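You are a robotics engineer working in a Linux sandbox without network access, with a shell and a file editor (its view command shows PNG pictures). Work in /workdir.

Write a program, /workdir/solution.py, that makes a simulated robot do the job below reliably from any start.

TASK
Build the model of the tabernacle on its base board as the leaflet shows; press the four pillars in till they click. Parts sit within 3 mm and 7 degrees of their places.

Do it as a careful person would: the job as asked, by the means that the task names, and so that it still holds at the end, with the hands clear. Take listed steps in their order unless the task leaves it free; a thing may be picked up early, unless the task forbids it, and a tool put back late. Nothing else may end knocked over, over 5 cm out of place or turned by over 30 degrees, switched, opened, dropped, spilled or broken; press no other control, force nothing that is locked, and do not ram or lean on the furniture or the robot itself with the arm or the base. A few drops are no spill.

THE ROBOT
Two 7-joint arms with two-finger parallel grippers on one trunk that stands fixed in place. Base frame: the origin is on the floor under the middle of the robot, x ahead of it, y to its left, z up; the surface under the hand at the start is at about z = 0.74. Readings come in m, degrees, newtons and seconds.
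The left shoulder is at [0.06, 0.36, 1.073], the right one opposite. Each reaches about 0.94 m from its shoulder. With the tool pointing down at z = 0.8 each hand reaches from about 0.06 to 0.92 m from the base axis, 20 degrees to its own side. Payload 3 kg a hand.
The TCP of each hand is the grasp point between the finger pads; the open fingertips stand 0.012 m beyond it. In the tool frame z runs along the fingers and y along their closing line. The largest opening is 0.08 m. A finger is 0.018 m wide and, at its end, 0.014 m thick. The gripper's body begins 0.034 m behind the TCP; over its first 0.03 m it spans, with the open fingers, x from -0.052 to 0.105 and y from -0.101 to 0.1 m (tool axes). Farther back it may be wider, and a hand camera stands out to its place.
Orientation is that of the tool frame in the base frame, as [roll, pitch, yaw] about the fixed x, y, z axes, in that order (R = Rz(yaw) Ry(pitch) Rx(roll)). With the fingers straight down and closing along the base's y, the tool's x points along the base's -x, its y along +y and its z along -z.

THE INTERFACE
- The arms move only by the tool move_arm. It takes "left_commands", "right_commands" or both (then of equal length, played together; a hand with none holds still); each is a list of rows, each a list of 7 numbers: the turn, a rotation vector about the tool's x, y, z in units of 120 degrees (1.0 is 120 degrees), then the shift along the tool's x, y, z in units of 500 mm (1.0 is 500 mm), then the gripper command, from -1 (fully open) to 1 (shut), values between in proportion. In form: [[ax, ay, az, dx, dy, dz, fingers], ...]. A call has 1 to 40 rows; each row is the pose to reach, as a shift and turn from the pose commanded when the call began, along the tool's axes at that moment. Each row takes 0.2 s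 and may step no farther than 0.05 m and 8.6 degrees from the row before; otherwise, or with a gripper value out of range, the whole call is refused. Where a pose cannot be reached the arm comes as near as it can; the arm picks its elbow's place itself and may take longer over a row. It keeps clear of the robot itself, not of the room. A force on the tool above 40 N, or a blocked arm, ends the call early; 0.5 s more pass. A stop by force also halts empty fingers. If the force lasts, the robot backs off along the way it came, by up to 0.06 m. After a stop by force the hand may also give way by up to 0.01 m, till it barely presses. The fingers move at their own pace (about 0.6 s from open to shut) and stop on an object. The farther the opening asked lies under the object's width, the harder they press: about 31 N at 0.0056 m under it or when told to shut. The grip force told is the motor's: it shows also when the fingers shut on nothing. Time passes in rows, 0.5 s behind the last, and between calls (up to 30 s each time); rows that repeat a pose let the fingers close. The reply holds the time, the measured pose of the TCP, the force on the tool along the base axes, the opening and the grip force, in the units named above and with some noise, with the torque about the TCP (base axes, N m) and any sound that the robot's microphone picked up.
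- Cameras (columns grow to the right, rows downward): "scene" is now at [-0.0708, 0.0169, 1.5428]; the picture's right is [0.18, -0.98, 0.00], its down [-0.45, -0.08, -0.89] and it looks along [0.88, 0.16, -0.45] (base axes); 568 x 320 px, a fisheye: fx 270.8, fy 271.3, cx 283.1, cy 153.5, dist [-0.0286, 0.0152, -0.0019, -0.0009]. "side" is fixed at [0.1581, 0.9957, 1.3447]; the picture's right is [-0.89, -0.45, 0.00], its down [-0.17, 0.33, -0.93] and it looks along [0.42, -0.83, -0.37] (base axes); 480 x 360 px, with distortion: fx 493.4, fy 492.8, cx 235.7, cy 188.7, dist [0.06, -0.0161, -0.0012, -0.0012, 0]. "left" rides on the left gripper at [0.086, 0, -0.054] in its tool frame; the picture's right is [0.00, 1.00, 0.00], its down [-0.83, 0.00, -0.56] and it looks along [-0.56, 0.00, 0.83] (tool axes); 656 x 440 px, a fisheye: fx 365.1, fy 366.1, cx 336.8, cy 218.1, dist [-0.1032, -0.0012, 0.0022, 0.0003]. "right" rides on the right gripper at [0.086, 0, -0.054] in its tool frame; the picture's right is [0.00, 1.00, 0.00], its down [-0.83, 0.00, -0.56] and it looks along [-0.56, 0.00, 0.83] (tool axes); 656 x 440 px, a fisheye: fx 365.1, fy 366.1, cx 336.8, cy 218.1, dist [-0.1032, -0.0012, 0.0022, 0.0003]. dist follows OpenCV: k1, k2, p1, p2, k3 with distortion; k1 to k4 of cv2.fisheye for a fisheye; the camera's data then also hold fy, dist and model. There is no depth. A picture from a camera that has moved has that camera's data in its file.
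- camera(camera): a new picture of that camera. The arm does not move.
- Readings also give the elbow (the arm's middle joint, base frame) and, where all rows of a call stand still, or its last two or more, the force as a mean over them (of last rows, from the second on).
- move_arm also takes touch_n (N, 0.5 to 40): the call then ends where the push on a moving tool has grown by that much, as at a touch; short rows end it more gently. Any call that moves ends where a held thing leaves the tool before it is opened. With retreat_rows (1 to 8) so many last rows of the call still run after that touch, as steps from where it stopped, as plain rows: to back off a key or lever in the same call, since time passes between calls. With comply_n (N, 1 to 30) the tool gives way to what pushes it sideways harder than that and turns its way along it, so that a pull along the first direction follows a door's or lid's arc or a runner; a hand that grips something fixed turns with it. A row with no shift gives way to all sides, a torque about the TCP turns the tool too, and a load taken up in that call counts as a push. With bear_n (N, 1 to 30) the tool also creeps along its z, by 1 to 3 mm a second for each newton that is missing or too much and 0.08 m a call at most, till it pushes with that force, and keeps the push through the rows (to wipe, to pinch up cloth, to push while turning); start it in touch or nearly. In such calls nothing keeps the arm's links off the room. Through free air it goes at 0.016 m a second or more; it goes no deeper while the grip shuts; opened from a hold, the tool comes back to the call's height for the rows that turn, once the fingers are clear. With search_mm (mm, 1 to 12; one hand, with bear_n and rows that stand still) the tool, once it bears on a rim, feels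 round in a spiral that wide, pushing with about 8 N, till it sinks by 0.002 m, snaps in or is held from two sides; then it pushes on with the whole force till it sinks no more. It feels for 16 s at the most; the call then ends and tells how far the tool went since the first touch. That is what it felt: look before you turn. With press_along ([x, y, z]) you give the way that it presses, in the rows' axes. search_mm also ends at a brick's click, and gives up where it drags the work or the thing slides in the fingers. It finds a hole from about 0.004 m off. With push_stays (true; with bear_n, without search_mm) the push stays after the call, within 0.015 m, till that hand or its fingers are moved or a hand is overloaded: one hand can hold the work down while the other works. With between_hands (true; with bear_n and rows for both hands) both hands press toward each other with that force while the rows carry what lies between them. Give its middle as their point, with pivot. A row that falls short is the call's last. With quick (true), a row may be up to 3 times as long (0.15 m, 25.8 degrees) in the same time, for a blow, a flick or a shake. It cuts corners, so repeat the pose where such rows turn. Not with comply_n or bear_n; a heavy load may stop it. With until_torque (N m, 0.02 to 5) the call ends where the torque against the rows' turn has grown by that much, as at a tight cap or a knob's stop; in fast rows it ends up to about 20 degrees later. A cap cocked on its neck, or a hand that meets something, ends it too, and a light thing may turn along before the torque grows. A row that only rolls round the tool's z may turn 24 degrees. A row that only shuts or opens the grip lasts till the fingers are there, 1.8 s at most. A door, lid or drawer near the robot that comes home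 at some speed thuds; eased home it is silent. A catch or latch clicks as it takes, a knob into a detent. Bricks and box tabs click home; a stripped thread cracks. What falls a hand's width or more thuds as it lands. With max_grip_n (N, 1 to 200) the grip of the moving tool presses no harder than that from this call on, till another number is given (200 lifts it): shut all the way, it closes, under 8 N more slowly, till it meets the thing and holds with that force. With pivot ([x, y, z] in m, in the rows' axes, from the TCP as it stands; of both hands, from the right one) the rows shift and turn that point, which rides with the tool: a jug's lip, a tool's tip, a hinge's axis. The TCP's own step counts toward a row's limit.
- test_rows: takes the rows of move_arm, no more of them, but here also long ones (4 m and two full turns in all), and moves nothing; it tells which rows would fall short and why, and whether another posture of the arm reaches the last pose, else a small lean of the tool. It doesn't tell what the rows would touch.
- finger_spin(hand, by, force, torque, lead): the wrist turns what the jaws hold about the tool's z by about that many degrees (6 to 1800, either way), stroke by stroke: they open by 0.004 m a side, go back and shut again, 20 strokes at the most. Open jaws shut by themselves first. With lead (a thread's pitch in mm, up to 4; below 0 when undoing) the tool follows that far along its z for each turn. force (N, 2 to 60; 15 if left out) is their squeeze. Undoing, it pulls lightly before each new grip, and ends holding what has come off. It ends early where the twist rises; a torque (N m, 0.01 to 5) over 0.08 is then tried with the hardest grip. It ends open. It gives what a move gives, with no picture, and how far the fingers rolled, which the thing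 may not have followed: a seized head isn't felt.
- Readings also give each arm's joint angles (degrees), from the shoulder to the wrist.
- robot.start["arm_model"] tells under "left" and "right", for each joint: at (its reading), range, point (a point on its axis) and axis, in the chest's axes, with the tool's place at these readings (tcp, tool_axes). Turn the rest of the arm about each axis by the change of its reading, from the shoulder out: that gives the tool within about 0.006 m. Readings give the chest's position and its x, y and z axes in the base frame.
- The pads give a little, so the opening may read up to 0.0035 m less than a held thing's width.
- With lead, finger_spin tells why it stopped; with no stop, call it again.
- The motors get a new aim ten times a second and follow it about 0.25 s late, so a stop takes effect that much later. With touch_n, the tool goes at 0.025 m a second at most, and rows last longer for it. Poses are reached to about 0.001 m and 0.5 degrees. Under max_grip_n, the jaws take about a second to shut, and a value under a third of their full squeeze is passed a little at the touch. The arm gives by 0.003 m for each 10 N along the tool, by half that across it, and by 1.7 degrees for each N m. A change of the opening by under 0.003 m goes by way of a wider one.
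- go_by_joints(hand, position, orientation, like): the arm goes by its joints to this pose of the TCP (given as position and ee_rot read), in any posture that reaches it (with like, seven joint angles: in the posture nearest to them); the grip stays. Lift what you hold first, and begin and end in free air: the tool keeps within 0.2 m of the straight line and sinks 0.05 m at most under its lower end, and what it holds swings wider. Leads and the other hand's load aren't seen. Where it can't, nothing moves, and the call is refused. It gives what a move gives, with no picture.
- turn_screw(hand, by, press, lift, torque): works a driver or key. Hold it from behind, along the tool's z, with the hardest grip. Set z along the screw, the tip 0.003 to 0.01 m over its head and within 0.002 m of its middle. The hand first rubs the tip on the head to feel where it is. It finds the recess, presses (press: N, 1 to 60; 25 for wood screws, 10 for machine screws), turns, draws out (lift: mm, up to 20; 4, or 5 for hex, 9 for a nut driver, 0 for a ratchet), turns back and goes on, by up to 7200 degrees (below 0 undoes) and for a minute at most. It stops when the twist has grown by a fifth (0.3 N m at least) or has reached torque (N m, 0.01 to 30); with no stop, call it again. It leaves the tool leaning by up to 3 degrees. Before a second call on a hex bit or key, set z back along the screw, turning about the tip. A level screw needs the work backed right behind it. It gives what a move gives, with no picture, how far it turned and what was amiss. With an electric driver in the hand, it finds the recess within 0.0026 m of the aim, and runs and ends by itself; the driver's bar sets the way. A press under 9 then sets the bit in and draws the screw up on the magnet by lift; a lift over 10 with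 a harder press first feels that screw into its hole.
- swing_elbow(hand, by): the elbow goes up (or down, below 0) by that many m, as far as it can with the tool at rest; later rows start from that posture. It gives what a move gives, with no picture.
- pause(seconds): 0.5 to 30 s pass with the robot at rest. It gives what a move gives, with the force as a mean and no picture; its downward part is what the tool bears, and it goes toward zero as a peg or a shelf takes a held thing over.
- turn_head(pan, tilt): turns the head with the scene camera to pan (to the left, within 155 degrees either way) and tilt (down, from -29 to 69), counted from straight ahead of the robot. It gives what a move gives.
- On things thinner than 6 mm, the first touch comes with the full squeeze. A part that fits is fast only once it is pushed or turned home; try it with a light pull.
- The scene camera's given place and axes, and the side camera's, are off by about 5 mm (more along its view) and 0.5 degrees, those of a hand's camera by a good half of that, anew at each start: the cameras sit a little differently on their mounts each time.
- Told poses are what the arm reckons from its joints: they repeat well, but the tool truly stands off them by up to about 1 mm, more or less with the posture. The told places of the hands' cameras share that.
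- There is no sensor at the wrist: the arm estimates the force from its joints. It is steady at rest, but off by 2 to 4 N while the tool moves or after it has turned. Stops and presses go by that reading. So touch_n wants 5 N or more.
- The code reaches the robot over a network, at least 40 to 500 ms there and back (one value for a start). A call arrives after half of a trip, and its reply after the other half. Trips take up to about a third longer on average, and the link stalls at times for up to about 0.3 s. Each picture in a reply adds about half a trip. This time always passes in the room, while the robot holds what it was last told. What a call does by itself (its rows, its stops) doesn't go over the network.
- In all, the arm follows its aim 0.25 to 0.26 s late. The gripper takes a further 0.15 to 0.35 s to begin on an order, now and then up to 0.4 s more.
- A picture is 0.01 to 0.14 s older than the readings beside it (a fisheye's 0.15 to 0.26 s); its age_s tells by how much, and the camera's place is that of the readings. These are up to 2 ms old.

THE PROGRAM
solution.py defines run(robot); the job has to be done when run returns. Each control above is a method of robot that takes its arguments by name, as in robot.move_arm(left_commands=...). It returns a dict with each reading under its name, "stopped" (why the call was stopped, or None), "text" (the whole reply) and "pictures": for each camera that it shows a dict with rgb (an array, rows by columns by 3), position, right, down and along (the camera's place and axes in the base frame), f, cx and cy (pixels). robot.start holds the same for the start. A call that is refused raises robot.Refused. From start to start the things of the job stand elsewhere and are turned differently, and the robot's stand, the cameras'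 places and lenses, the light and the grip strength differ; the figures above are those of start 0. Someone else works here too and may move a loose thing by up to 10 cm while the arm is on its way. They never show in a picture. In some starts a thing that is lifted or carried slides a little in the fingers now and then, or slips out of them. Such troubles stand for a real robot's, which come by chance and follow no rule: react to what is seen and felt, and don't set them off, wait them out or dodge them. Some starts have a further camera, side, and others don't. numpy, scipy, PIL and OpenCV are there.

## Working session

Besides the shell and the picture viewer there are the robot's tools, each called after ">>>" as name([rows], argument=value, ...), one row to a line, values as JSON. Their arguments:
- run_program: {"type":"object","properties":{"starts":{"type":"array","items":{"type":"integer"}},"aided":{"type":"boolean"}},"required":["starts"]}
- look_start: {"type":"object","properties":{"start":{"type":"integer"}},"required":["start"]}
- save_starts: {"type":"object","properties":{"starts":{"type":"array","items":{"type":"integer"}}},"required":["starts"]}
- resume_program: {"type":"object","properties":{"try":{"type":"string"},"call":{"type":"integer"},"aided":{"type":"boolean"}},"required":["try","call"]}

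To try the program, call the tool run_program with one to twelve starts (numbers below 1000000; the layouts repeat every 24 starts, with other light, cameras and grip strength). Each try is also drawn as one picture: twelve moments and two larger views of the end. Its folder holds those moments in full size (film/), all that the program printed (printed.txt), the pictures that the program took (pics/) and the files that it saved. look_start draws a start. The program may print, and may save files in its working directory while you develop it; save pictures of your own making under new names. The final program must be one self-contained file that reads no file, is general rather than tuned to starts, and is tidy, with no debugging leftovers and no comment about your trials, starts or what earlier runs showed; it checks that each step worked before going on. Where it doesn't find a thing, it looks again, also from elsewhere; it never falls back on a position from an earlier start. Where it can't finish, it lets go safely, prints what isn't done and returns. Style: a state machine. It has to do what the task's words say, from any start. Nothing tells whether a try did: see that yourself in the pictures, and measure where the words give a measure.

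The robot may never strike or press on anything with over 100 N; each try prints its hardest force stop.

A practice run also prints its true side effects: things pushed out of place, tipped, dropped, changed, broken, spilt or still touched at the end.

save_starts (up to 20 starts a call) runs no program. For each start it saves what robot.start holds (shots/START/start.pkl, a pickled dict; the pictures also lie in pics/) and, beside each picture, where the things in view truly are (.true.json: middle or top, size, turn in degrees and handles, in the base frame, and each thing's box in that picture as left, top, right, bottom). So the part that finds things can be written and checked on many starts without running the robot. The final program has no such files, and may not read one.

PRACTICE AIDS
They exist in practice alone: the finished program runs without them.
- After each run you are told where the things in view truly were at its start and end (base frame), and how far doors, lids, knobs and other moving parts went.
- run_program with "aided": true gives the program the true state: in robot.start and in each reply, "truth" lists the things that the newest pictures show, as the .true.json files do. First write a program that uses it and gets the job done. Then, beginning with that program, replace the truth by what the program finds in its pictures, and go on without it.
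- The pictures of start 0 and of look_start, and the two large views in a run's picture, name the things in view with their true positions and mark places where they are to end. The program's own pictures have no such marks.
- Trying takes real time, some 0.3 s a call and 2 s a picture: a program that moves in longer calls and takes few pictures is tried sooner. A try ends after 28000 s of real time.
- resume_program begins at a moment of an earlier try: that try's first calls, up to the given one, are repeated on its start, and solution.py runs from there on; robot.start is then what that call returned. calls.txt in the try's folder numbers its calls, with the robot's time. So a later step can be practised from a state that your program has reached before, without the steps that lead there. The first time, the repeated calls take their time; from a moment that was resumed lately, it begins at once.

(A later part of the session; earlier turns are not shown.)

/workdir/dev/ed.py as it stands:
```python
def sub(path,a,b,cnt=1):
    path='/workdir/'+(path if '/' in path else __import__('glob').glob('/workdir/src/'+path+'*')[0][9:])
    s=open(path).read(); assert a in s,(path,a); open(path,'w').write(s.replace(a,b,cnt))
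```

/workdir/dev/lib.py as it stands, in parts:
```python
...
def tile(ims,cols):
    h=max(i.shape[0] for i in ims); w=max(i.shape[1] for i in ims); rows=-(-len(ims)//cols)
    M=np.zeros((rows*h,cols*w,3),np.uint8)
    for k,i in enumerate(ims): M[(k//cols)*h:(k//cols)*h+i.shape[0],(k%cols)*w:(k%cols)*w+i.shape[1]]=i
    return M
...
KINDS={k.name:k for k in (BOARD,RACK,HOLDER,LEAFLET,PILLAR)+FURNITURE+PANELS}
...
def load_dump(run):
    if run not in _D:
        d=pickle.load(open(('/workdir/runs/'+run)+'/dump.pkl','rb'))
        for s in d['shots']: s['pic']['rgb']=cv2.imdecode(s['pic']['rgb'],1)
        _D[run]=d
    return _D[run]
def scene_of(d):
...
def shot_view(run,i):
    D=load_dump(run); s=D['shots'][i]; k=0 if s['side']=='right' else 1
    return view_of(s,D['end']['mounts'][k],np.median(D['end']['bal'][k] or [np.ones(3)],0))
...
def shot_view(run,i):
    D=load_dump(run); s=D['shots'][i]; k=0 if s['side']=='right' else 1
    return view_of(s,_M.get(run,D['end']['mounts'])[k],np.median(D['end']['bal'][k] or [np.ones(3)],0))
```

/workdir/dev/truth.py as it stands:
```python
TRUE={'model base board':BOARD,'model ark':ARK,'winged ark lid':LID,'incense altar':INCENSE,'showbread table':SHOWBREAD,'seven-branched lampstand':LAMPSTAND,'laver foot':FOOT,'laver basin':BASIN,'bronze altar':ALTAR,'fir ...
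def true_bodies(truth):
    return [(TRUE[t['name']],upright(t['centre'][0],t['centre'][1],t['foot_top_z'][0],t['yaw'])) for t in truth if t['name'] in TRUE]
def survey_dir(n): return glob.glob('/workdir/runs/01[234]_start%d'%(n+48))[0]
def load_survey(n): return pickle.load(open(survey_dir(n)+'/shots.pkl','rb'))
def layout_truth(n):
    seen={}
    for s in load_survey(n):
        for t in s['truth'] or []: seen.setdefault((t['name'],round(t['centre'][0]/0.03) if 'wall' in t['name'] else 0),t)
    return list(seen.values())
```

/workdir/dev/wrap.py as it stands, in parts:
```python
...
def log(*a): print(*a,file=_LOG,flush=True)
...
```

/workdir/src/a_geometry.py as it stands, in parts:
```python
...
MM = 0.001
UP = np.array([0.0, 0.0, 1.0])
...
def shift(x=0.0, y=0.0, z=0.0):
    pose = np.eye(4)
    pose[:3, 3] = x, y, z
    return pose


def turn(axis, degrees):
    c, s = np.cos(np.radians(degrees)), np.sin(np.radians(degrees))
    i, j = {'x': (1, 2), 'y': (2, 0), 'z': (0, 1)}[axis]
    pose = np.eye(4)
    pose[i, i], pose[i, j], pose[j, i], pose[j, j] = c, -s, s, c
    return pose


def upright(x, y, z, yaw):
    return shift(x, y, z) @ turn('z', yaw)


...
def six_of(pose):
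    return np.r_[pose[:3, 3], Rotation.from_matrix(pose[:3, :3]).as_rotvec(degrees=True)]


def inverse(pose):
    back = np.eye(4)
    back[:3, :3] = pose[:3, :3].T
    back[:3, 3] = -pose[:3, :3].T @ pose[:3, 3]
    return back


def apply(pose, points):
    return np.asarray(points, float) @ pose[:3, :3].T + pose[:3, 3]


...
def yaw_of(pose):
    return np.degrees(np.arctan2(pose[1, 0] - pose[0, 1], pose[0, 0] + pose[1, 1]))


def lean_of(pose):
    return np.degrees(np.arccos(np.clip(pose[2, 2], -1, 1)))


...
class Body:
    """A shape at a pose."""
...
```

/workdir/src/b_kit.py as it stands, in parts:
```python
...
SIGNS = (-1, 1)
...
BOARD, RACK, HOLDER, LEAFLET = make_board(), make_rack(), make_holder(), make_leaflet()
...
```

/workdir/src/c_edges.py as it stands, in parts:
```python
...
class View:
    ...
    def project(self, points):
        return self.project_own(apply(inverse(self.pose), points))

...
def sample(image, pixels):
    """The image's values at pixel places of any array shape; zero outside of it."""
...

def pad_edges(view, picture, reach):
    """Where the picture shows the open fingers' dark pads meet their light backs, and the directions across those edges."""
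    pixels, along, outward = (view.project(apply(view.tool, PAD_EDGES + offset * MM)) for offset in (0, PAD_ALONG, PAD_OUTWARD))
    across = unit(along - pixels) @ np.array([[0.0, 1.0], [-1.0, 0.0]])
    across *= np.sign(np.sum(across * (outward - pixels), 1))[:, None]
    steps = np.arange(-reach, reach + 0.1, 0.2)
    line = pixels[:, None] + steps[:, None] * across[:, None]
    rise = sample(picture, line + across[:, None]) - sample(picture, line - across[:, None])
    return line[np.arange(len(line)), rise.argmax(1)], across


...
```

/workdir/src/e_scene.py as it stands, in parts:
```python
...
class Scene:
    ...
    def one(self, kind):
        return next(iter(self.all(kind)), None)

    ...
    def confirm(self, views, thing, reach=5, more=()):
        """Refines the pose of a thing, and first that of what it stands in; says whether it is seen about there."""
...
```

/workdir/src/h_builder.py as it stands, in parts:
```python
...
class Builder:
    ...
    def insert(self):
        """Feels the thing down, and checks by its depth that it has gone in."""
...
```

View /workdir/v/m.png

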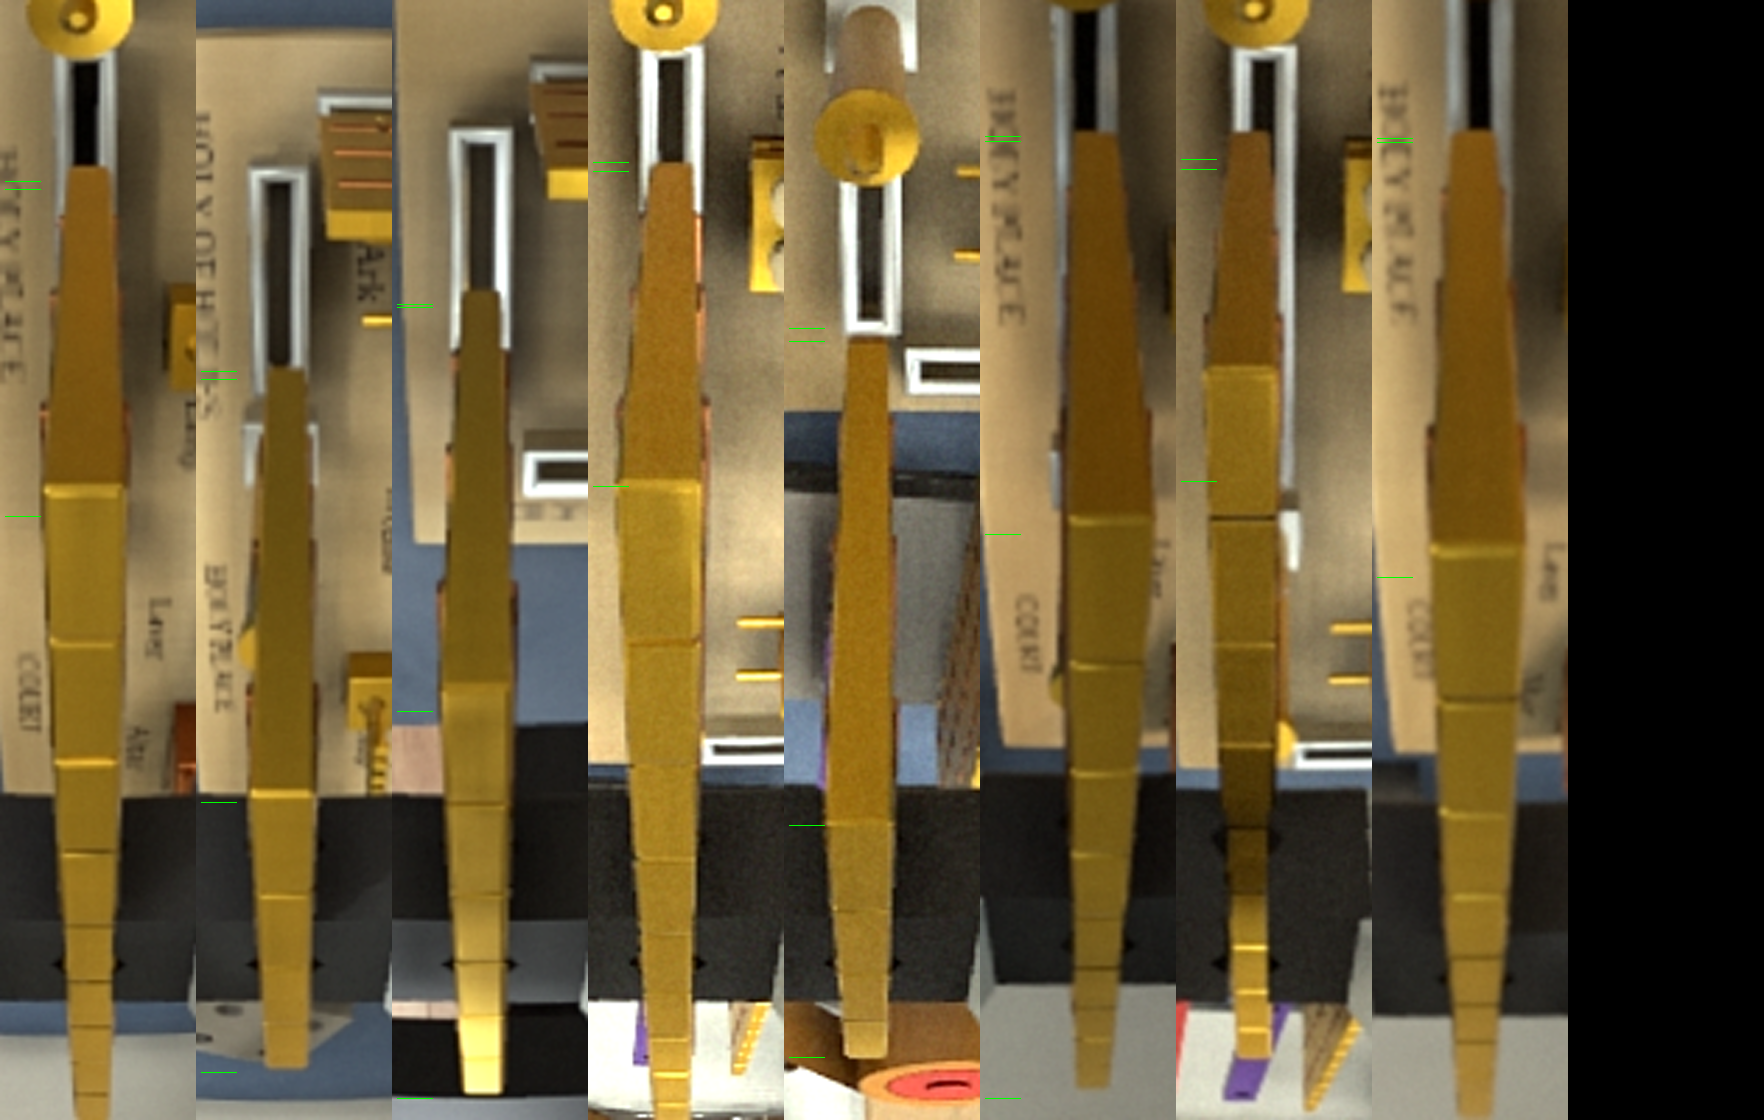

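```bash
cd /workdir; python3 - <<'E'
import sys; sys.path.insert(0,'dev')
from ed import sub
sub('c','''def pad_edges(''','''def by_planks(view, wall, drops):
    """The pose of a wall shifted in its own plane till the joints between its planks lie on lines in the picture.

    It tries the drops (in mm) and a little shift and tilt. With the pose comes the share of the joints that are seen.
    """
    logs = np.log(cv2.GaussianBlur(view.rgb, (0, 0), 0.7) + 20)
    slopes = np.linalg.norm(np.dstack([cv2.Sobel(logs, -1, k, 1 - k) / 8 for k in (0, 1)]), axis=2)
    lines = cv2.GaussianBlur(slopes, (0, 0), 1.3)
    half, _, top = wall.shape.high
    joints = np.linspace(-half, half, round(half / (6.25 * MM)) + 1)
    ruler = np.linspace(-half, half, 200)[:, None] * (1, 0, 0) + top * UP
    plain = np.percentile(sample(lines, view.project(apply(wall.pose, ruler))), 40) + 0.002
    along, drop, tilt = (a.reshape(-1, 1) for a in np.meshgrid(np.arange(-6, 6.1, 0.2), drops, np.arange(-3, 3.1, 0.5)))
    points = np.stack(np.broadcast_arrays(joints + along * MM, 0.0, top - drop * MM - np.radians(tilt) * joints), -1)
    seen = np.log(np.clip(sample(lines, view.project(apply(wall.pose, points))) / plain, 1, 12))
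    best = np.argmax(seen.sum(1) - (0.02 * along ** 2 + 0.02 * np.abs(drop) + 0.3 * tilt ** 2)[:, 0])
    pose = wall.pose @ shift(along[best, 0] * MM, 0, top - drop[best, 0] * MM) @ turn('y', tilt[best, 0]) @ shift(z=-top)
    return pose, np.mean(seen[best] > 0.5)


def pad_edges(''')
E
cat > dev/t24.py <<'E'
import sys; sys.path.insert(0,'dev')
from lib import *
np.set_printoptions(precision=1)
E=[]
for run in sys.argv[1:]:
  D=load_dump(run)
  for i,s in enumerate(D['shots']):
    st=s['state']
    if not st['move'] or not s['truth']: continue
    sc=scene_of(st); th=sc.things[st['move']['thing']]
    if 'wall' not in th.kind.name: continue
    v=shot_view(run,i); N=v.tool@inverse(st['move']['grip']) if st['held'] is not None else th.pose
    if N is None: continue
    c=[t for t in s['truth'] if TRUE.get(t['name']) is th.kind]
    if not c: continue
    t=min(c,key=lambda t:np.linalg.norm(np.array(t['centre'])-N[:3,3])); t0=time.time()
    P,q=by_planks(v,Body(th.kind.shape,N),np.arange(-3,18,0.25) if st['held'] is not None else np.arange(-2,2.1,0.25) if s['tag']!='check' else np.arange(-12,2.1,0.25))
    R=N[:3,:3].T*np.sign(N[:3,0]@v.tool[:3,0]); R[2]=N[:3,2]
    print(run[9:],i,s['side'][0],s['tag'],th.kind.name[:5],'nom',(R@(apply(N,th.kind.shape.centre)-t['centre'])*1e3)[::2],'est',(R@(apply(P,th.kind.shape.centre)-t['centre'])*1e3)[::2],'tilt %.1f/%d'%(lean_of(P),t['tilt']),'q %.2f'%q,end=' | ' if i%2 else '\n')
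E
export OMP_NUM_THREADS=1; time python3 dev/t24.py 023_start{83,80,82}
```

```text
83 98 l approach long  nom [-1.6  0.8] est [-0.2  0.3] tilt 0.1/0 q 0.50
83 99 l grasp long  nom [-1.6  1.5] est [0.2 0.7] tilt 0.2/0 q 0.40 | 83 100 l slide long  nom [-1.   1.8] est [0.8 0.8] tilt 0.2/0 q 0.80
83 101 l approach short nom [-1.1  1.2] est [ 0.3 -0. ] tilt 0.1/0 q 1.00 | 83 102 l grasp short nom [-0.7  1. ] est [0.3 0.2] tilt 0.3/0 q 0.40
83 103 l carry short nom [-1.9  0.2] est [-2.9 -0.8] tilt 0.3/0 q 1.00 | 83 104 l align short nom [-1.4  0.4] est [-1.4 -0.1] tilt 0.4/0 q 1.00
83 105 l check short nom [-1.9  1.2] est [0.5 1.5] tilt 0.1/0 q 0.80 | 83 106 r approach long  nom [1.4 1.7] est [-0.2  0.2] tilt 0.1/0 q 1.00
83 107 r grasp long  nom [0.7 0.9] est [1.6 0.9] tilt 0.6/0 q 1.00 | 83 108 r carry long  nom [0.3 0.7] est [0.7 0.2] tilt 0.1/0 q 0.90
83 109 r align long  nom [0.7 1.5] est [0.9 0.8] tilt 0.6/0 q 0.80 | 83 110 r check long  nom [0.9 0.9] est [0.5 0.4] tilt 0.1/0 q 0.90
83 111 l approach end w nom [0.3 1.5] est [-0.3 -0.2] tilt 0.1/0 q 0.86 | 83 112 l grasp end w nom [-0.9  1.5] est [1.7 1.2] tilt 0.1/0 q 1.00
83 113 l carry end w nom [-2.3  0.9] est [-0.   1.2] tilt 0.5/0 q 0.86 | 83 114 l align end w nom [-1.5  0.4] est [0.7 0.4] tilt 1.1/1 q 0.71
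83 115 l align end w nom [-2.2  1.2] est [0.3 1.4] tilt 2.5/2 q 0.86 | 83 116 l check end w nom [2.  0.7] est [2.  1.5] tilt 0.1/0 q 0.14
83 117 l approach short nom [-1.2  1.7] est [-0.  -0.3] tilt 0.2/0 q 1.00 | 83 118 l grasp short nom [-0.2  1.6] est [1.2 0.8] tilt 0.3/0 q 0.60
83 119 l carry short nom [-1.2  1.2] est [-1.2  0.7] tilt 0.0/0 q 0.60 | 83 120 l align short nom [-1.3  1. ] est [0.1 1.3] tilt 4.8/5 q 0.80
83 121 l check short nom [-1.5  1. ] est [0.7 1. ] tilt 0.1/0 q 0.60 | 83 122 l approach long  nom [-0.9  1.9] est [ 0.4 -0.1] tilt 0.5/0 q 1.00
83 123 l grasp long  nom [-0.6  1.8] est [1.5 0.8] tilt 0.5/0 q 0.80 | 83 124 l carry long  nom [-1.1  2.7] est [0.3 1.4] tilt 0.1/0 q 0.80
83 125 l align long  nom [-1.5  2.5] est [-0.3  1.3] tilt 0.4/1 q 0.70 | 83 126 l align long  nom [-0.6  2. ] est [0.4 0.5] tilt 0.4/1 q 0.90
83 127 l align long  nom [-0.9  3. ] est [0.5 1.8] tilt 0.6/0 q 0.90 | 83 128 l align long  nom [-1.   2.3] est [0.4 1. ] tilt 0.7/1 q 0.90
83 129 l align long  nom [-0.8  2. ] est [0.6 1. ] tilt 1.1/1 q 0.90 | 83 130 l align long  nom [-0.6  2.4] est [1.2 1.4] tilt 5.0/4 q 0.90
83 131 l align long  nom [-1.7  2.6] est [-1.   0.9] tilt 6.0/6 q 1.00 | 83 132 l align long  nom [-1.7  2.4] est [0.1 1.1] tilt 1.9/2 q 1.00
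83 133 l align long  nom [-0.7  1.8] est [-0.1  0.3] tilt 1.8/1 q 0.80 | 83 134 l align long  nom [-1.8  1.9] est [-0.4  0.9] tilt 1.1/1 q 0.80
83 135 l align long  nom [-0.6  2.3] est [0.4 0.8] tilt 1.3/1 q 0.70 | 83 136 l align long  nom [-1.6  2.6] est [-0.   1.6] tilt 1.2/1 q 0.80
80 97 r approach short nom [-0.3  1.3] est [0.9 0.6] tilt 0.0/0 q 1.00 | 80 98 r grasp short nom [0.3 1.5] est [1.9 0.8] tilt 0.4/0 q 0.80
80 99 r carry short nom [0.9 1.3] est [2.3 2.1] tilt 0.7/0 q 0.60 | 80 100 r align short nom [1.4 0.5] est [3.2 1.3] tilt 0.6/0 q 0.40
80 101 r check short nom [0.7 1.6] est [0.7 0.9] tilt 0.2/0 q 1.00 | 80 102 r approach long  nom [0.  1.3] est [0.6 0.8] tilt 0.1/0 q 0.90
80 103 r grasp long  nom [0.3 1.2] est [0.3 0.7] tilt 0.2/0 q 0.90 | 80 104 r carry long  nom [0.8 1.1] est [1.2 0.9] tilt 0.1/0 q 0.80
80 105 r align long  nom [0.8 0.9] est [2.  0.9] tilt 0.9/0 q 0.70 | 80 106 r check long  nom [1.1 1. ] est [0.7 1. ] tilt 0.2/0 q 0.90
80 107 l approach end w nom [-0.6  1.6] est [ 1.6 -0.4] tilt 0.5/0 q 0.86 | 80 108 l grasp end w nom [0.4 1.2] est [ 1.  -0.8] tilt 0.1/0 q 0.57
80 109 l carry end w nom [0.9 1.4] est [1.5 0.1] tilt 0.2/0 q 0.86 | 80 110 l align end w nom [0.7 1.7] est [1.5 0.7] tilt 0.3/0 q 1.00
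80 111 l align end w nom [-0.2  1.6] est [0.4 0.4] tilt 0.6/1 q 1.00 | 80 112 l check end w nom [1.1 0.9] est [0.9 0.9] tilt 0.1/0 q 0.14
80 113 l approach short nom [-0.2  1.5] est [1.1 0.5] tilt 0.4/0 q 0.80 | 80 114 l grasp short nom [0.  1.4] est [ 1.2 -0.4] tilt 0.2/0 q 0.60
80 115 l carry short nom [1.2 1.1] est [2.4 0.6] tilt 0.3/1 q 1.00 | 80 116 l align short nom [1.3 1.2] est [2.7 0.7] tilt 0.9/1 q 1.00
80 117 l align short nom [1.4 1.1] est [3.6 1.3] tilt 0.9/0 q 1.00 | 80 118 l check short nom [0.3 0.7] est [ 1.1 -0.6] tilt 0.1/0 q 0.60
80 119 l approach long  nom [-0.   1.3] est [ 1.7 -0.2] tilt 0.7/0 q 0.90 | 80 120 l grasp long  nom [0.6 1.3] est [ 0.8 -0.7] tilt 0.3/0 q 0.60
80 121 l carry long  nom [0.9 1.5] est [3.1 0.3] tilt 0.6/0 q 0.80 | 80 122 l align long  nom [0.9 1.6] est [2.3 0.4] tilt 0.6/0 q 0.80
80 123 l align long  nom [1.1 1.8] est [1.4 0.3] tilt 0.4/0 q 0.70 | 80 124 l align long  nom [1.2 1.8] est [1.7 0.6] tilt 0.4/0 q 0.80
80 125 l align long  nom [1.1 1.8] est [2.  0.8] tilt 0.4/0 q 0.60 | 80 126 l align long  nom [0.6 1.7] est [1.5 1. ] tilt 0.4/0 q 0.60
80 127 l align long  nom [1.2 2.1] est [2.3 1.4] tilt 0.4/0 q 0.50 | 80 128 l align long  nom [0.8 1.3] est [1.3 0.1] tilt 0.7/1 q 0.80
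80 129 l align long  nom [1.2 1. ] est [ 1.5 -0.2] tilt 0.7/1 q 0.70 | 80 130 l align long  nom [0.7 1.3] est [2.3 0.6] tilt 0.3/1 q 0.60
80 131 l align long  nom [0.7 1.5] est [1.2 0.3] tilt 0.7/1 q 0.60 | 80 132 l check long  nom [-1.   0.4] est [ 0.4 -0.3] tilt 0.2/0 q 0.30
82 95 l approach short nom [-0.7  0.8] est [ 0.7 -0.7] tilt 0.1/0 q 0.80 | 82 96 l grasp short nom [-0.3  0.6] est [0.7 0.1] tilt 0.3/0 q 0.80
82 97 l slide short nom [-0.3  0.3] est [ 0.3 -1. ] tilt 0.3/0 q 1.00 | 82 98 r approach short nom [1.3 0.3] est [-0.1  0. ] tilt 0.4/0 q 0.80
82 99 r grasp short nom [-0.4  0.1] est [0.4 0.1] tilt 0.6/0 q 0.80 | 82 100 r carry short nom [-1. -0.] est [-0.4 -0.3] tilt 0.5/0 q 1.00
82 101 r align short nom [-0.6  0.1] est [0.6 0.1] tilt 0.6/1 q 1.00 | 82 102 r check short nom [0.1 0.7] est [1.7 0.9] tilt 0.2/0 q 1.00
82 103 r approach long  nom [-0.7  1. ] est [-0.5 -0.5] tilt 0.2/0 q 0.90 | 82 104 r grasp long  nom [0.2 0.6] est [1.1 0.4] tilt 0.6/0 q 0.80
82 105 r carry long  nom [ 0.1 12.9] est [1.9 0.7] tilt 1.3/1 q 1.00 | 
real	0m9.592s
user	0m8.836s
sys	0m0.800s
```

```bash
cd /workdir; cat > dev/t25.py <<'E'
import sys; sys.path.insert(0,'dev')
from lib import *
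np.set_printoptions(precision=2)
E={}
for run in sys.argv[1:]:
  D=load_dump(run)
  for i,s in enumerate(D['shots']):
    st=s['state']
    if not st['move'] or not s['truth'] or s['tag'] not in('carry','align','check'): continue
    sc=scene_of(st); th=sc.things[st['move']['thing']]
    if 'wall' not in th.kind.name: continue
    v=shot_view(run,i); N=v.tool@inverse(st['move']['grip']) if st['held'] is not None else th.pose
    c=[t for t in s['truth'] if TRUE.get(t['name']) is th.kind]; b=[t for t in s['truth'] if t['name']=='model base board']
    if not c or not b: continue
    t=min(c,key=lambda t:np.linalg.norm(np.array(t['centre'])-N[:3,3])); b=b[0]; B=sc.one(BOARD); spot=inverse(B.pose)@st['move']['goal']
    sc.confirm([v],B,3,[Body(th.kind.shape,N)] if st['held'] is not None else [])
    yb=b['yaw']; yb+=180*round((yaw_of(B.pose)-yb)/180); TB=upright(*b['centre'][:2],0.74,yb); eb=(B.pose@spot-TB@spot)[:3,3]
    if st['held'] is None: N=B.pose@spot
    P,q=by_planks(v,Body(th.kind.shape,N),np.arange(-3,18,0.25) if st['held'] is not None else np.arange(-12,2.1,0.25))
    R=N[:3,:3].T*np.sign(N[:3,0]@v.tool[:3,0]); R[2]=N[:3,2]; cen=np.array([0,0,0.038])
    E.setdefault((th.kind.name,'check' if s['tag']=='check' else 'hand'),[]).append(np.r_[R@(apply(P,cen)-t['centre']-eb)*1e3,R@(apply(N,cen)-t['centre']-eb)*1e3,q])
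for k,A in sorted(E.items()): A=np.array(A); print(k,len(A),'med',np.median(A,0),'sd',A.std(0))
E
export OMP_NUM_THREADS=1; time python3 dev/t25.py 023_start{83,80,82,73,74,81}
```

```text
('end wall', 'check') 5 med [ 0.89  0.03  0.    0.69  0.03 -0.    1.  ] sd [0.44 0.37 0.37 0.45 0.37 0.   0.06]
('end wall', 'hand') 13 med [ 1.75 -0.02  0.74  1.69 -0.02  1.07  1.  ] sd [1.   0.45 0.54 2.34 0.45 0.65 0.11]
('long wall', 'check') 7 med [0.35 0.05 0.   0.55 0.05 0.   0.9 ] sd [0.39 0.46 0.18 0.44 0.46 0.   0.05]
('long wall', 'hand') 62 med [ 0.99 -0.38  0.75  0.25 -0.38  1.56  0.8 ] sd [1.6  0.49 0.58 1.29 0.49 1.54 0.12]
('short wall', 'check') 11 med [ 0.47 -0.16  0.5   0.17 -0.16  0.    1.  ] sd [1.81 0.65 3.36 0.4  0.65 0.   0.06]
('short wall', 'hand') 28 med [ 0.34 -0.48  0.43 -0.41 -0.48  0.4   1.  ] sd [1.42 0.77 0.88 1.05 0.77 0.63 0.17]
real	0m32.325s
user	0m30.864s
sys	0m1.514s
```

```bash
cd /workdir; sed -e "s/^    E.setdefault/    if s['tag']!='align' or D['shots'][i-1]['tag']=='carry': print(run[9:],i,s['side'][0],s['tag'],th.kind.name[:5],'est-true',(R@(apply(P,cen)-t['centre'])*1e3).round(1),'board',(R@eb*1e3).round(1),'tilt %.1f'%lean_of(P),'%.1f'%q)\n    E.setdefault/" dev/t25.py > dev/t25b.py; export OMP_NUM_THREADS=1; python3 dev/t25b.py 023_start{80,81}
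```

```text
80 99 r carry short est-true [2.4 0.6 2.3] board [ 0.8 -0.4  1.1] tilt 0.7 0.6
80 100 r align short est-true [3.2 1.1 1.5] board [ 0.8 -0.3  1.4] tilt 0.6 0.4
80 101 r check short est-true [1.6 0.7 1.8] board [ 0.9 -0.3  1.1] tilt 0.1 1.0
80 104 r carry long  est-true [1.2 0.9 1.1] board [0.7 0.6 1.2] tilt 0.1 0.8
80 105 r align long  est-true [2.  0.7 1.1] board [0.9 0.4 1.1] tilt 0.9 0.7
80 106 r check long  est-true [0.5 1.2 1. ] board [1.  0.2 1. ] tilt 0.2 1.0
80 109 l carry end w est-true [ 1.5 -0.1  0.3] board [-0.8  1.   0.3] tilt 0.2 0.9
80 110 l align end w est-true [1.5 0.2 0.9] board [-1.   0.7 -0.1] tilt 0.3 1.0
80 112 l check end w est-true [ 0.   1.6 -0.7] board [-0.9  0.7  0. ] tilt 0.1 1.0
80 115 l carry short est-true [ 2.4 -0.7  0.8] board [1.1 1.4 0.2] tilt 0.3 1.0
80 116 l align short est-true [2.7 0.3 0.9] board [ 0.3  1.4 -0.2] tilt 0.9 1.0
80 118 l check short est-true [ 1.4  0.3 -0.1] board [ 0.6  1.4 -0.1] tilt 0.1 1.0
80 121 l carry long  est-true [3.1 0.1 0.5] board [ 0.6  0.6 -0.4] tilt 0.6 0.8
80 122 l align long  est-true [ 2.3 -0.4  0.6] board [ 0.4  0.7 -0.5] tilt 0.6 0.8
80 132 l check long  est-true [ 0.6  0.6 -0.2] board [ 0.2  0.6 -0.7] tilt 0.1 0.9
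81 110 r carry short est-true [-0.6 -0.7  0.6] board [-0.9 -0.9  0.7] tilt 0.4 0.8
81 111 r align short est-true [-0.8 -1.  -0.4] board [-0.9 -0.7  0.4] tilt 0.4 0.6
81 112 r check short est-true [-0.4 -1.2  0.3] board [-0.7 -1.   0.5] tilt 0.1 0.8
81 115 r carry long  est-true [ 1.6 -0.6  1.4] board [-1.1 -0.9  0.7] tilt 0.1 0.8
81 116 r align long  est-true [ 1.8 -0.8  1.6] board [-1.1 -0.7  0.7] tilt 0.9 0.7
81 117 r check long  est-true [ 0.1 -1.1  0.6] board [-0.8 -0.8  0.6] tilt 0.2 1.0
81 120 r carry end w est-true [ 1.6 -0.5  0.5] board [ 1.3 -1.   0.5] tilt 0.1 0.7
81 121 r align end w est-true [ 2.8 -0.6  1.5] board [ 1.1 -0.7  0. ] tilt 0.1 0.9
81 122 r check end w est-true [ 1.1 -0.7  0.2] board [ 1.1 -0.7  0.2] tilt 0.1 0.9
81 125 l carry short est-true [-0.2  0.4  1.1] board [-0.2  0.9  0.4] tilt 0.2 1.0
81 126 l align short est-true [1.  0.4 1.7] board [0.1 0.8 0.7] tilt 1.4 1.0
81 132 l check short est-true [0.5 1.1 1.1] board [0.4 1.  0.6] tilt 0.1 1.0
81 135 l carry long  est-true [ 0.5 -0.   0.5] board [0.3 0.6 0.5] tilt 0.3 0.8
81 136 l align long  est-true [0.1 0.6 0.7] board [-0.4  0.6  0.3] tilt 0.6 0.8
('end wall', 'check') 2 med [ 0.48  0.51 -0.38  0.38  0.51 -0.    0.93] sd [0.47 0.42 0.38 0.57 0.42 0.   0.07]
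('end wall', 'hand') 5 med [ 1.69 -0.03  0.58  0.93 -0.03  1.49  0.86] sd [0.77 0.51 0.55 1.4  0.51 0.5  0.11]
('long wall', 'check') 3 med [0.35 0.06 0.   0.11 0.06 0.   1.  ] sd [0.58 0.52 0.23 0.61 0.52 0.   0.05]
('long wall', 'hand') 27 med [ 1.04 -0.57  0.8   0.15 -0.57  1.52  0.7 ] sd [0.87 0.47 0.48 1.05 0.47 0.72 0.1 ]
('short wall', 'check') 4 med [ 0.44 -0.03  0.25  0.2  -0.03 -0.    1.  ] sd [0.26 0.74 0.4  0.36 0.74 0.   0.09]
('short wall', 'hand') 14 med [ 0.82 -0.48  0.63 -0.41 -0.48  0.45  1.  ] sd [1.03 0.83 0.61 0.76 0.83 0.6  0.2 ]
```

```bash
cd /workdir; cat > dev/x10.py <<'E'
import sys; sys.path.insert(0,'dev')
from lib import *
ims=[]
for run,i in (('023_start81',115),('023_start81',116),('023_start80',121),('023_start80',100),('023_start80',109),('023_start81',121),('023_start81',135)):
    v=shot_view(run,i); s=load_dump(run)['shots'][i]; st=s['state']; kind=KINDS[st['things'][st['move']['thing']][0]]
    c=int(v.middle[0]); im=cv2.resize(np.clip(v.rgb*1.5,0,255).astype(np.uint8)[20:440,c-40:c+40,::-1],None,fx=2.6,fy=2.6,interpolation=cv2.INTER_CUBIC)
    N=v.tool@inverse(st['move']['grip']); L=kind.shape.high[0]/MM
    P,q=by_planks(v,Body(kind.shape,N),np.arange(-3,18,0.25))
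    t=min([t for t in s['truth'] if TRUE.get(t['name']) is kind],key=lambda t:np.linalg.norm(np.array(t['centre'])-N[:3,3]))
    T=upright(*t['centre'][:2],t['foot_top_z'][0],yaw_of(N)); print(t, six_of(inverse(N)@P)*[1e3,1e3,1e3,1,1,1])
    for Q,x0,col in((P,5,(0,255,0)),(T,165,(0,0,255))):
      for x,z in [(a,75.6) for a in np.linspace(-L,L,round(L/6.25)+1)]+[(a*L,10) for a in SIGNS]+[(a*(L-4),0) for a in SIGNS]:
        p=v.project(apply(Q,np.array([x,0,z])*MM)); q=(p-[c-40,20]+0.5)*2.6-0.5
        if z>70 or apply(inverse(v.tool)@Q,np.array([x,0,z])*MM)[0]>0: cv2.line(im,(x0,int(q[1])),(x0+(45 if z else 20),int(q[1])),col,1)
    ims.append(im)
cv2.imwrite('v/m.png',tile(ims,9))
E
python3 dev/x10.py
```

```text
{'name': 'long wall panel', 'centre': [0.758, -0.147, 0.892], 'size': [0.108, 0.005, 0.076], 'yaw': -89.0, 'tilt': 0, 'foot_top_z': [0.854, 0.93]} [-0.8  0.  -1.   0.   0.   0. ]
{'name': 'long wall panel', 'centre': [0.759, -0.148, 0.81], 'size': [0.108, 0.005, 0.076], 'yaw': -89.0, 'tilt': 0, 'foot_top_z': [0.772, 0.848]} [-1.   -0.   -0.75  0.    0.    0.  ]
{'name': 'long wall panel', 'centre': [0.67, -0.148, 0.892], 'size': [0.108, 0.005, 0.076], 'yaw': -90.0, 'tilt': 0, 'foot_top_z': [0.854, 0.93]} [ 2.46   0.    -1.247  0.    -0.5    0.   ]
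{'name': 'short wall panel', 'centre': [0.759, -0.032, 0.812], 'size': [0.056, 0.005, 0.076], 'yaw': -90.0, 'tilt': 0, 'foot_top_z': [0.774, 0.849]} [-1.8   0.    0.75  0.    0.    0.  ]
{'name': 'end wall panel', 'centre': [0.713, 0.005, 0.888], 'size': [0.076, 0.005, 0.076], 'yaw': -180.0, 'tilt': 0, 'foot_top_z': [0.85, 0.926]} [ 0.6  -0.   -1.25  0.    0.    0.  ]
{'name': 'end wall panel', 'centre': [0.709, 0.002, 0.811], 'size': [0.076, 0.005, 0.076], 'yaw': -179.0, 'tilt': 0, 'foot_top_z': [0.773, 0.849]} [-2.6  0.   0.   0.   0.   0. ]
{'name': 'long wall panel', 'centre': [0.665, -0.152, 0.892], 'size': [0.108, 0.005, 0.076], 'yaw': -89.0, 'tilt': 0, 'foot_top_z': [0.854, 0.93]} [ 1.8  0.  -0.5  0.   0.   0. ]
```

View /workdir/v/m.png

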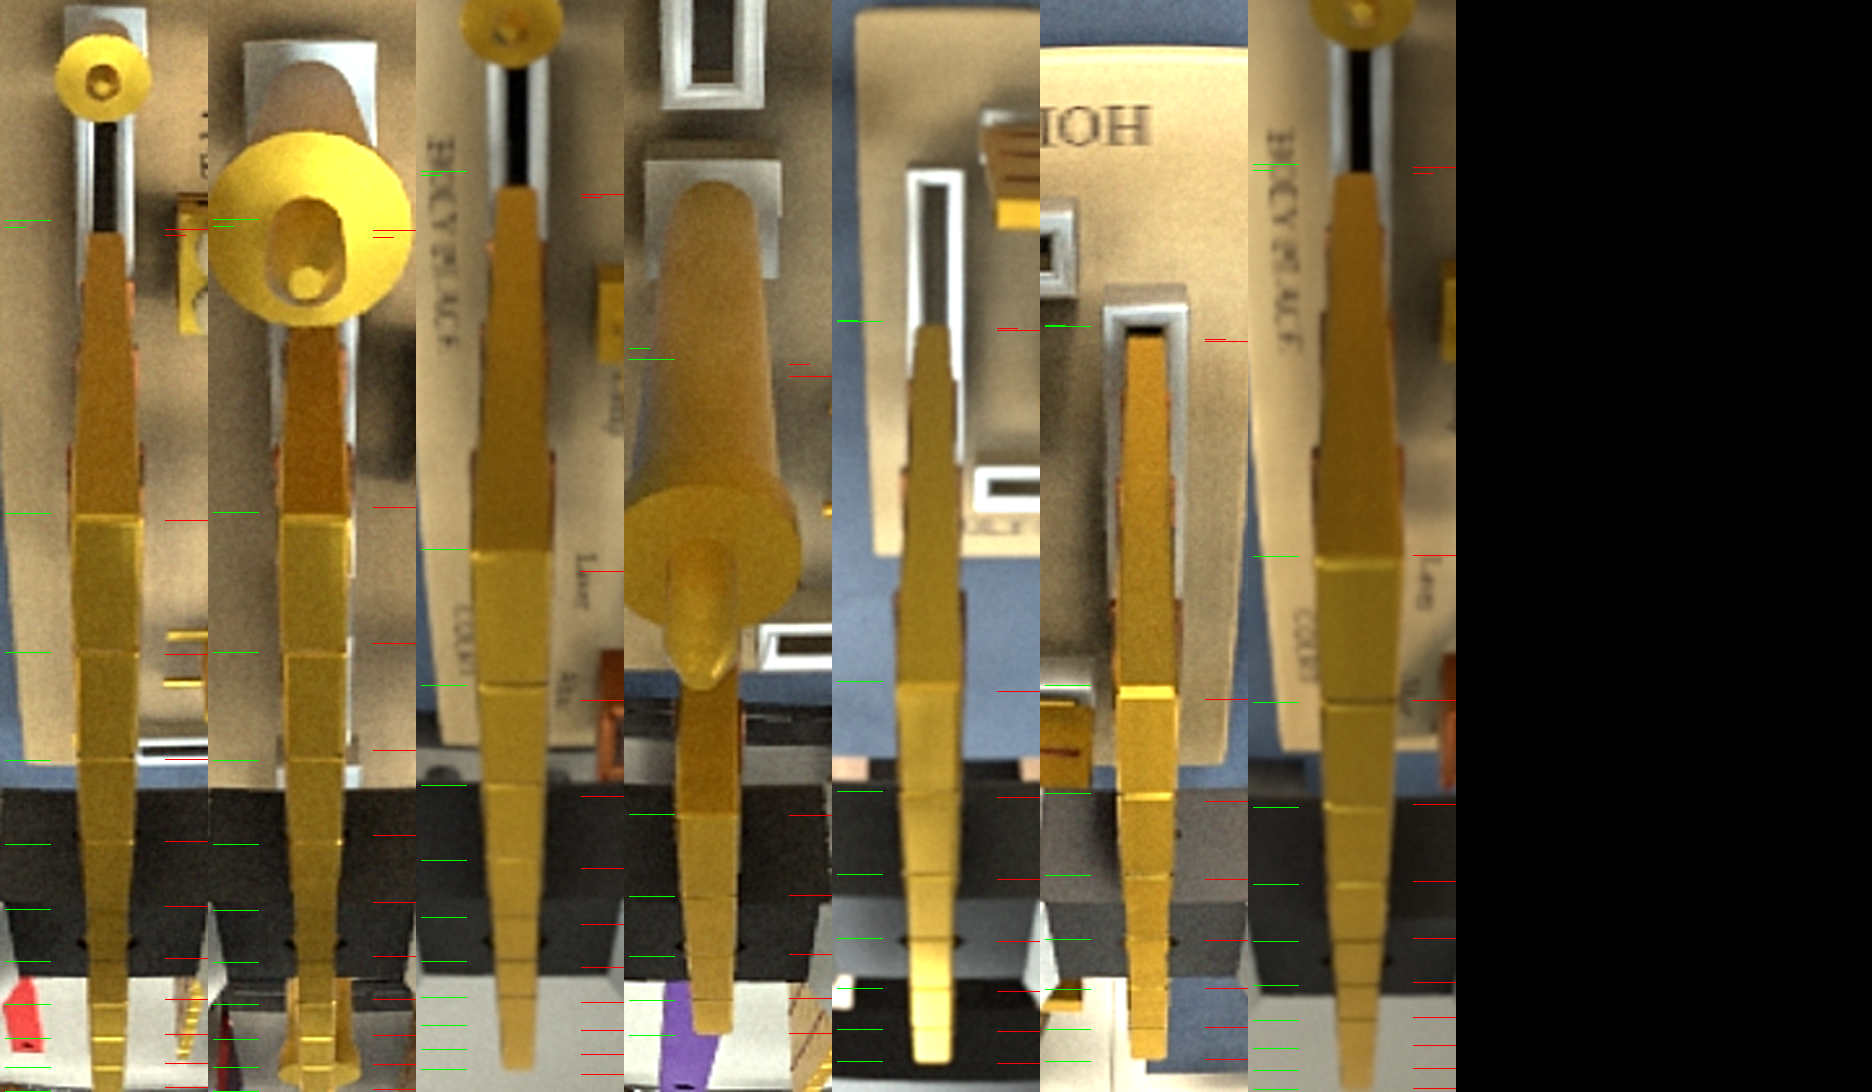

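```bash
cd /workdir; cat > dev/x11.py <<'E'
import sys; sys.path.insert(0,'dev')
from lib import *
from scipy.optimize import least_squares
np.set_printoptions(precision=2)
rows=[]
for run in ['023_start%d'%n for n in (83,80,82,73,74,81)]:
  D=load_dump(run)
  for i,s in enumerate(D['shots']):
    st=s['state']
    if s['tag']!='carry': continue
    kind=KINDS[st['things'][st['move']['thing']][0]]
    if 'wall' not in kind.name: continue
    v=shot_view(run,i); N=v.tool@inverse(st['move']['grip']); L=kind.shape.high[0]/MM
    if N[:3,0]@v.tool[:3,0]<0: N=N@turn('z',180)
    P,q=by_planks(v,Body(kind.shape,N),np.arange(-3,18,0.25))
    logs=np.log(cv2.GaussianBlur(v.rgb,(0,0),0.7)+20); sl=cv2.GaussianBlur(np.linalg.norm(cv2.Sobel(logs,-1,0,1)/8,axis=2),(0,0),1.3)
    def meas(p,r):
        d=np.arange(-r,r,0.1); e=sample(sl,p+d[:,None]*(0,1)); k=e.argmax(); return p[1]+d[k],e[k]/np.median(sl[int(p[1])-15:int(p[1])+15,int(p[0])]),0<k<len(d)-1
    J=np.linspace(-L,L,round(L/6.25)+1); px=v.project(apply(P,np.c_[J,0*J,0*J+75.6]*MM)); M=[meas(p,3) if p[1]<432 else (0,0,False) for p in px]
    b=v.project(apply(P,np.array([[L,0,10],[L-4,0,0]])*MM)); mb=meas(b[b[:,1].argmin()]+(0,3),7)
    rows.append((run,i,v,kind,P,J,M,mb,L))
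def res(x,show=False):
    out=[]
    for r,t in zip(rows,x[5:].reshape(-1,3)):
        run,i,v,kind,P,J,M,mb,L=r; Q=P@shift(t[0]*MM,0,t[1]*MM+0.07)@turn('y',t[2])@shift(z=-0.07); J=J+x[3]; J[0]+=x[0]; J[-1]-=x[1]
        px=v.project(apply(Q,np.c_[J,0*J,0*J+75.6]*MM))[:,1]; b=v.project(apply(Q,np.array([[L-x[2],0,10],[L-4-x[4],0,0]])*MM))[:,1].min()
        e=np.array([(p-m[0])*(m[2] and m[1]>1.5) for p,m in zip(px,M)]); tl=six_of(inverse(v.tool@inverse(load_dump(run)['shots'][i]['state']['move']['grip']))@Q@turn('z',0 if (Q[:3,0]@(v.tool@inverse(load_dump(run)['shots'][i]['state']['move']['grip']))[:3,0])>0 else 180))[4]
        out+=[e,[b-mb[0],tl/0.3*0.5]]
        if show: print(run[9:],i,kind.name[:5],t,'tilt %.1f'%tl,'bottom %.1f'%(b-mb[0]),e.round(1))
    return np.concatenate(out+[x[3:4]*10])
r=least_squares(res,np.zeros(5+3*len(rows)),loss='soft_l1',f_scale=0.5); print(r.x[:5]); res(r.x,True)
E
export OMP_NUM_THREADS=1; python3 dev/x11.py
```

```text
[ 0.94 -0.08  0.46  0.    0.74]
83 103 short [ 2.79  1.2  -0.07] tilt -0.1 bottom 0.0 [-0.2  0.6 -0.1 -0.1  0. ]
83 108 long  [-0.31 -0.29 -0.01] tilt 0.0 bottom -0.0 [ 0.   0.   0.5 -0.3 -0.  -0.3  0.3 -0.8  0.6 -0.1]
83 113 end w [ 0.78  0.44 -0.34] tilt 0.2 bottom -0.1 [ 0.1 -0.  -0.8  0.9 -0.  -0.3  0.2]
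83 119 short [ 1.94  1.04 -0.06] tilt -0.1 bottom -0.0 [ 0.1  2.  -1.4 -0.4  0.3]
83 124 long  [ 0.65  0.38 -0.36] tilt -0.4 bottom 0.4 [ 0.  -0.2 -0.  -0.2 -0.5  0.2  0.5  0.3 -0.  -0.7]
80 99 short [ 1.26  0.67 -0.29] tilt -0.2 bottom -0.1 [-0.   0.  -1.1  1.5 -0. ]
80 104 long  [-0.07 -0.11 -0.19] tilt 0.2 bottom 0.2 [ 0.   0.  -0.  -0.1 -1.3  0.3  0.2  0.4 -0.  -0.4]
80 109 end w [0.27 0.48 0.29] tilt 0.3 bottom -0.0 [-0.5  0.   0.1 -0.4  0.7  0.5 -0.4]
80 115 short [-0.75 -0.24  0.64] tilt 0.6 bottom -0.2 [-0.   0.3 -1.1 -0.1  0.4]
80 121 long  [-1.03 -0.33  0.59] tilt 0.1 bottom -0.2 [ 0.5 -0.  -0.  -0.1  0.1 -0.2 -0.2  0.1 -0.4  0.5]
82 100 short [ 0.38  0.29 -0.02] tilt 0.0 bottom 0.1 [-1.3  0.3  0.1  1.  -0.5]
82 105 long  [-0.51 -0.3   0.57] tilt 0.4 bottom -0.0 [-0.  -0.   1.4  1.5 -0.6 -0.1 -0.3 -0.7  0.4  0.1]
73 97 short [ 2.74  1.46 -0.59] tilt 0.6 bottom 0.1 [ 0.1  1.8 -1.1 -0.1  0. ]
73 102 long  [-0.27  0.08  0.45] tilt 0.1 bottom -0.2 [ 0.   0.   1.1  1.8 -0.1 -1.1 -0.9 -0.3  0.5  0.2]
73 107 end w [ 0.43  0.31 -0.11] tilt -0.1 bottom 0.1 [-0.4  0.   0.   0.1  0.1  1.  -1.1]
73 113 short [-0.07 -0.06  0.44] tilt -0.1 bottom -0.0 [ 0.4 -0.  -0.1 -0.6  0.3]
73 118 long  [-0.4  -0.16  0.23] tilt -0.3 bottom 0.1 [-0.2 -0.   0.9 -0.  -0.6  0.6  0.2 -0.3 -0.3  0.2]
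74 100 short [2.29 0.33 0.09] tilt -0.1 bottom -0.0 [-0.3  0.2  0.1 -0.  -0. ]
74 105 long  [-0.08 -0.13 -0.05] tilt -0.5 bottom -0.1 [ 0.  -0.4 -0.   0.2  0.   0.1 -0.1  0.4 -1.2  0.3]
74 110 end w [-0.99 -0.52  0.49] tilt -0.5 bottom -0.1 [ 0.   0.  -0.2 -0.2  1.4 -2.7  0.4]
74 115 short [ 0.9   0.43 -0.15] tilt -0.1 bottom 0.0 [ 0.7 -0.5  0.1 -0.1  0. ]
74 123 long  [-0.49 -0.73  0.08] tilt -0.1 bottom 0.2 [ 0.   0.  -1.3  0.3 -2.3  1.  -0.3  0.7  0.6 -2.8]
81 110 short [ 1.43  0.96 -0.16] tilt 0.2 bottom 0.1 [-0.3  1.5 -0.1 -0.  -0.1]
81 115 long  [-0.81 -0.53  0.57] tilt -0.6 bottom -0.2 [ 0.  -0.5  0.3  0.8 -0.5  0.2 -0.2 -0.6  1.   0. ]
81 120 end w [-0.24  0.09  0.32] tilt -0.3 bottom -0.2 [ 0.4 -0.4  0.2 -1.   0.6 -1.9  0.6]
81 125 short [ 0.61  0.46 -0.03] tilt -0.0 bottom 0.0 [ 0.6 -0.3 -0.9  0.7 -0.1]
81 135 long  [-0.24 -0.11  0.03] tilt 0.0 bottom 0.0 [ 0.  -0.  -0.  -0.  -0.3 -0.2  0.9  0.6 -0.7  0. ]
```

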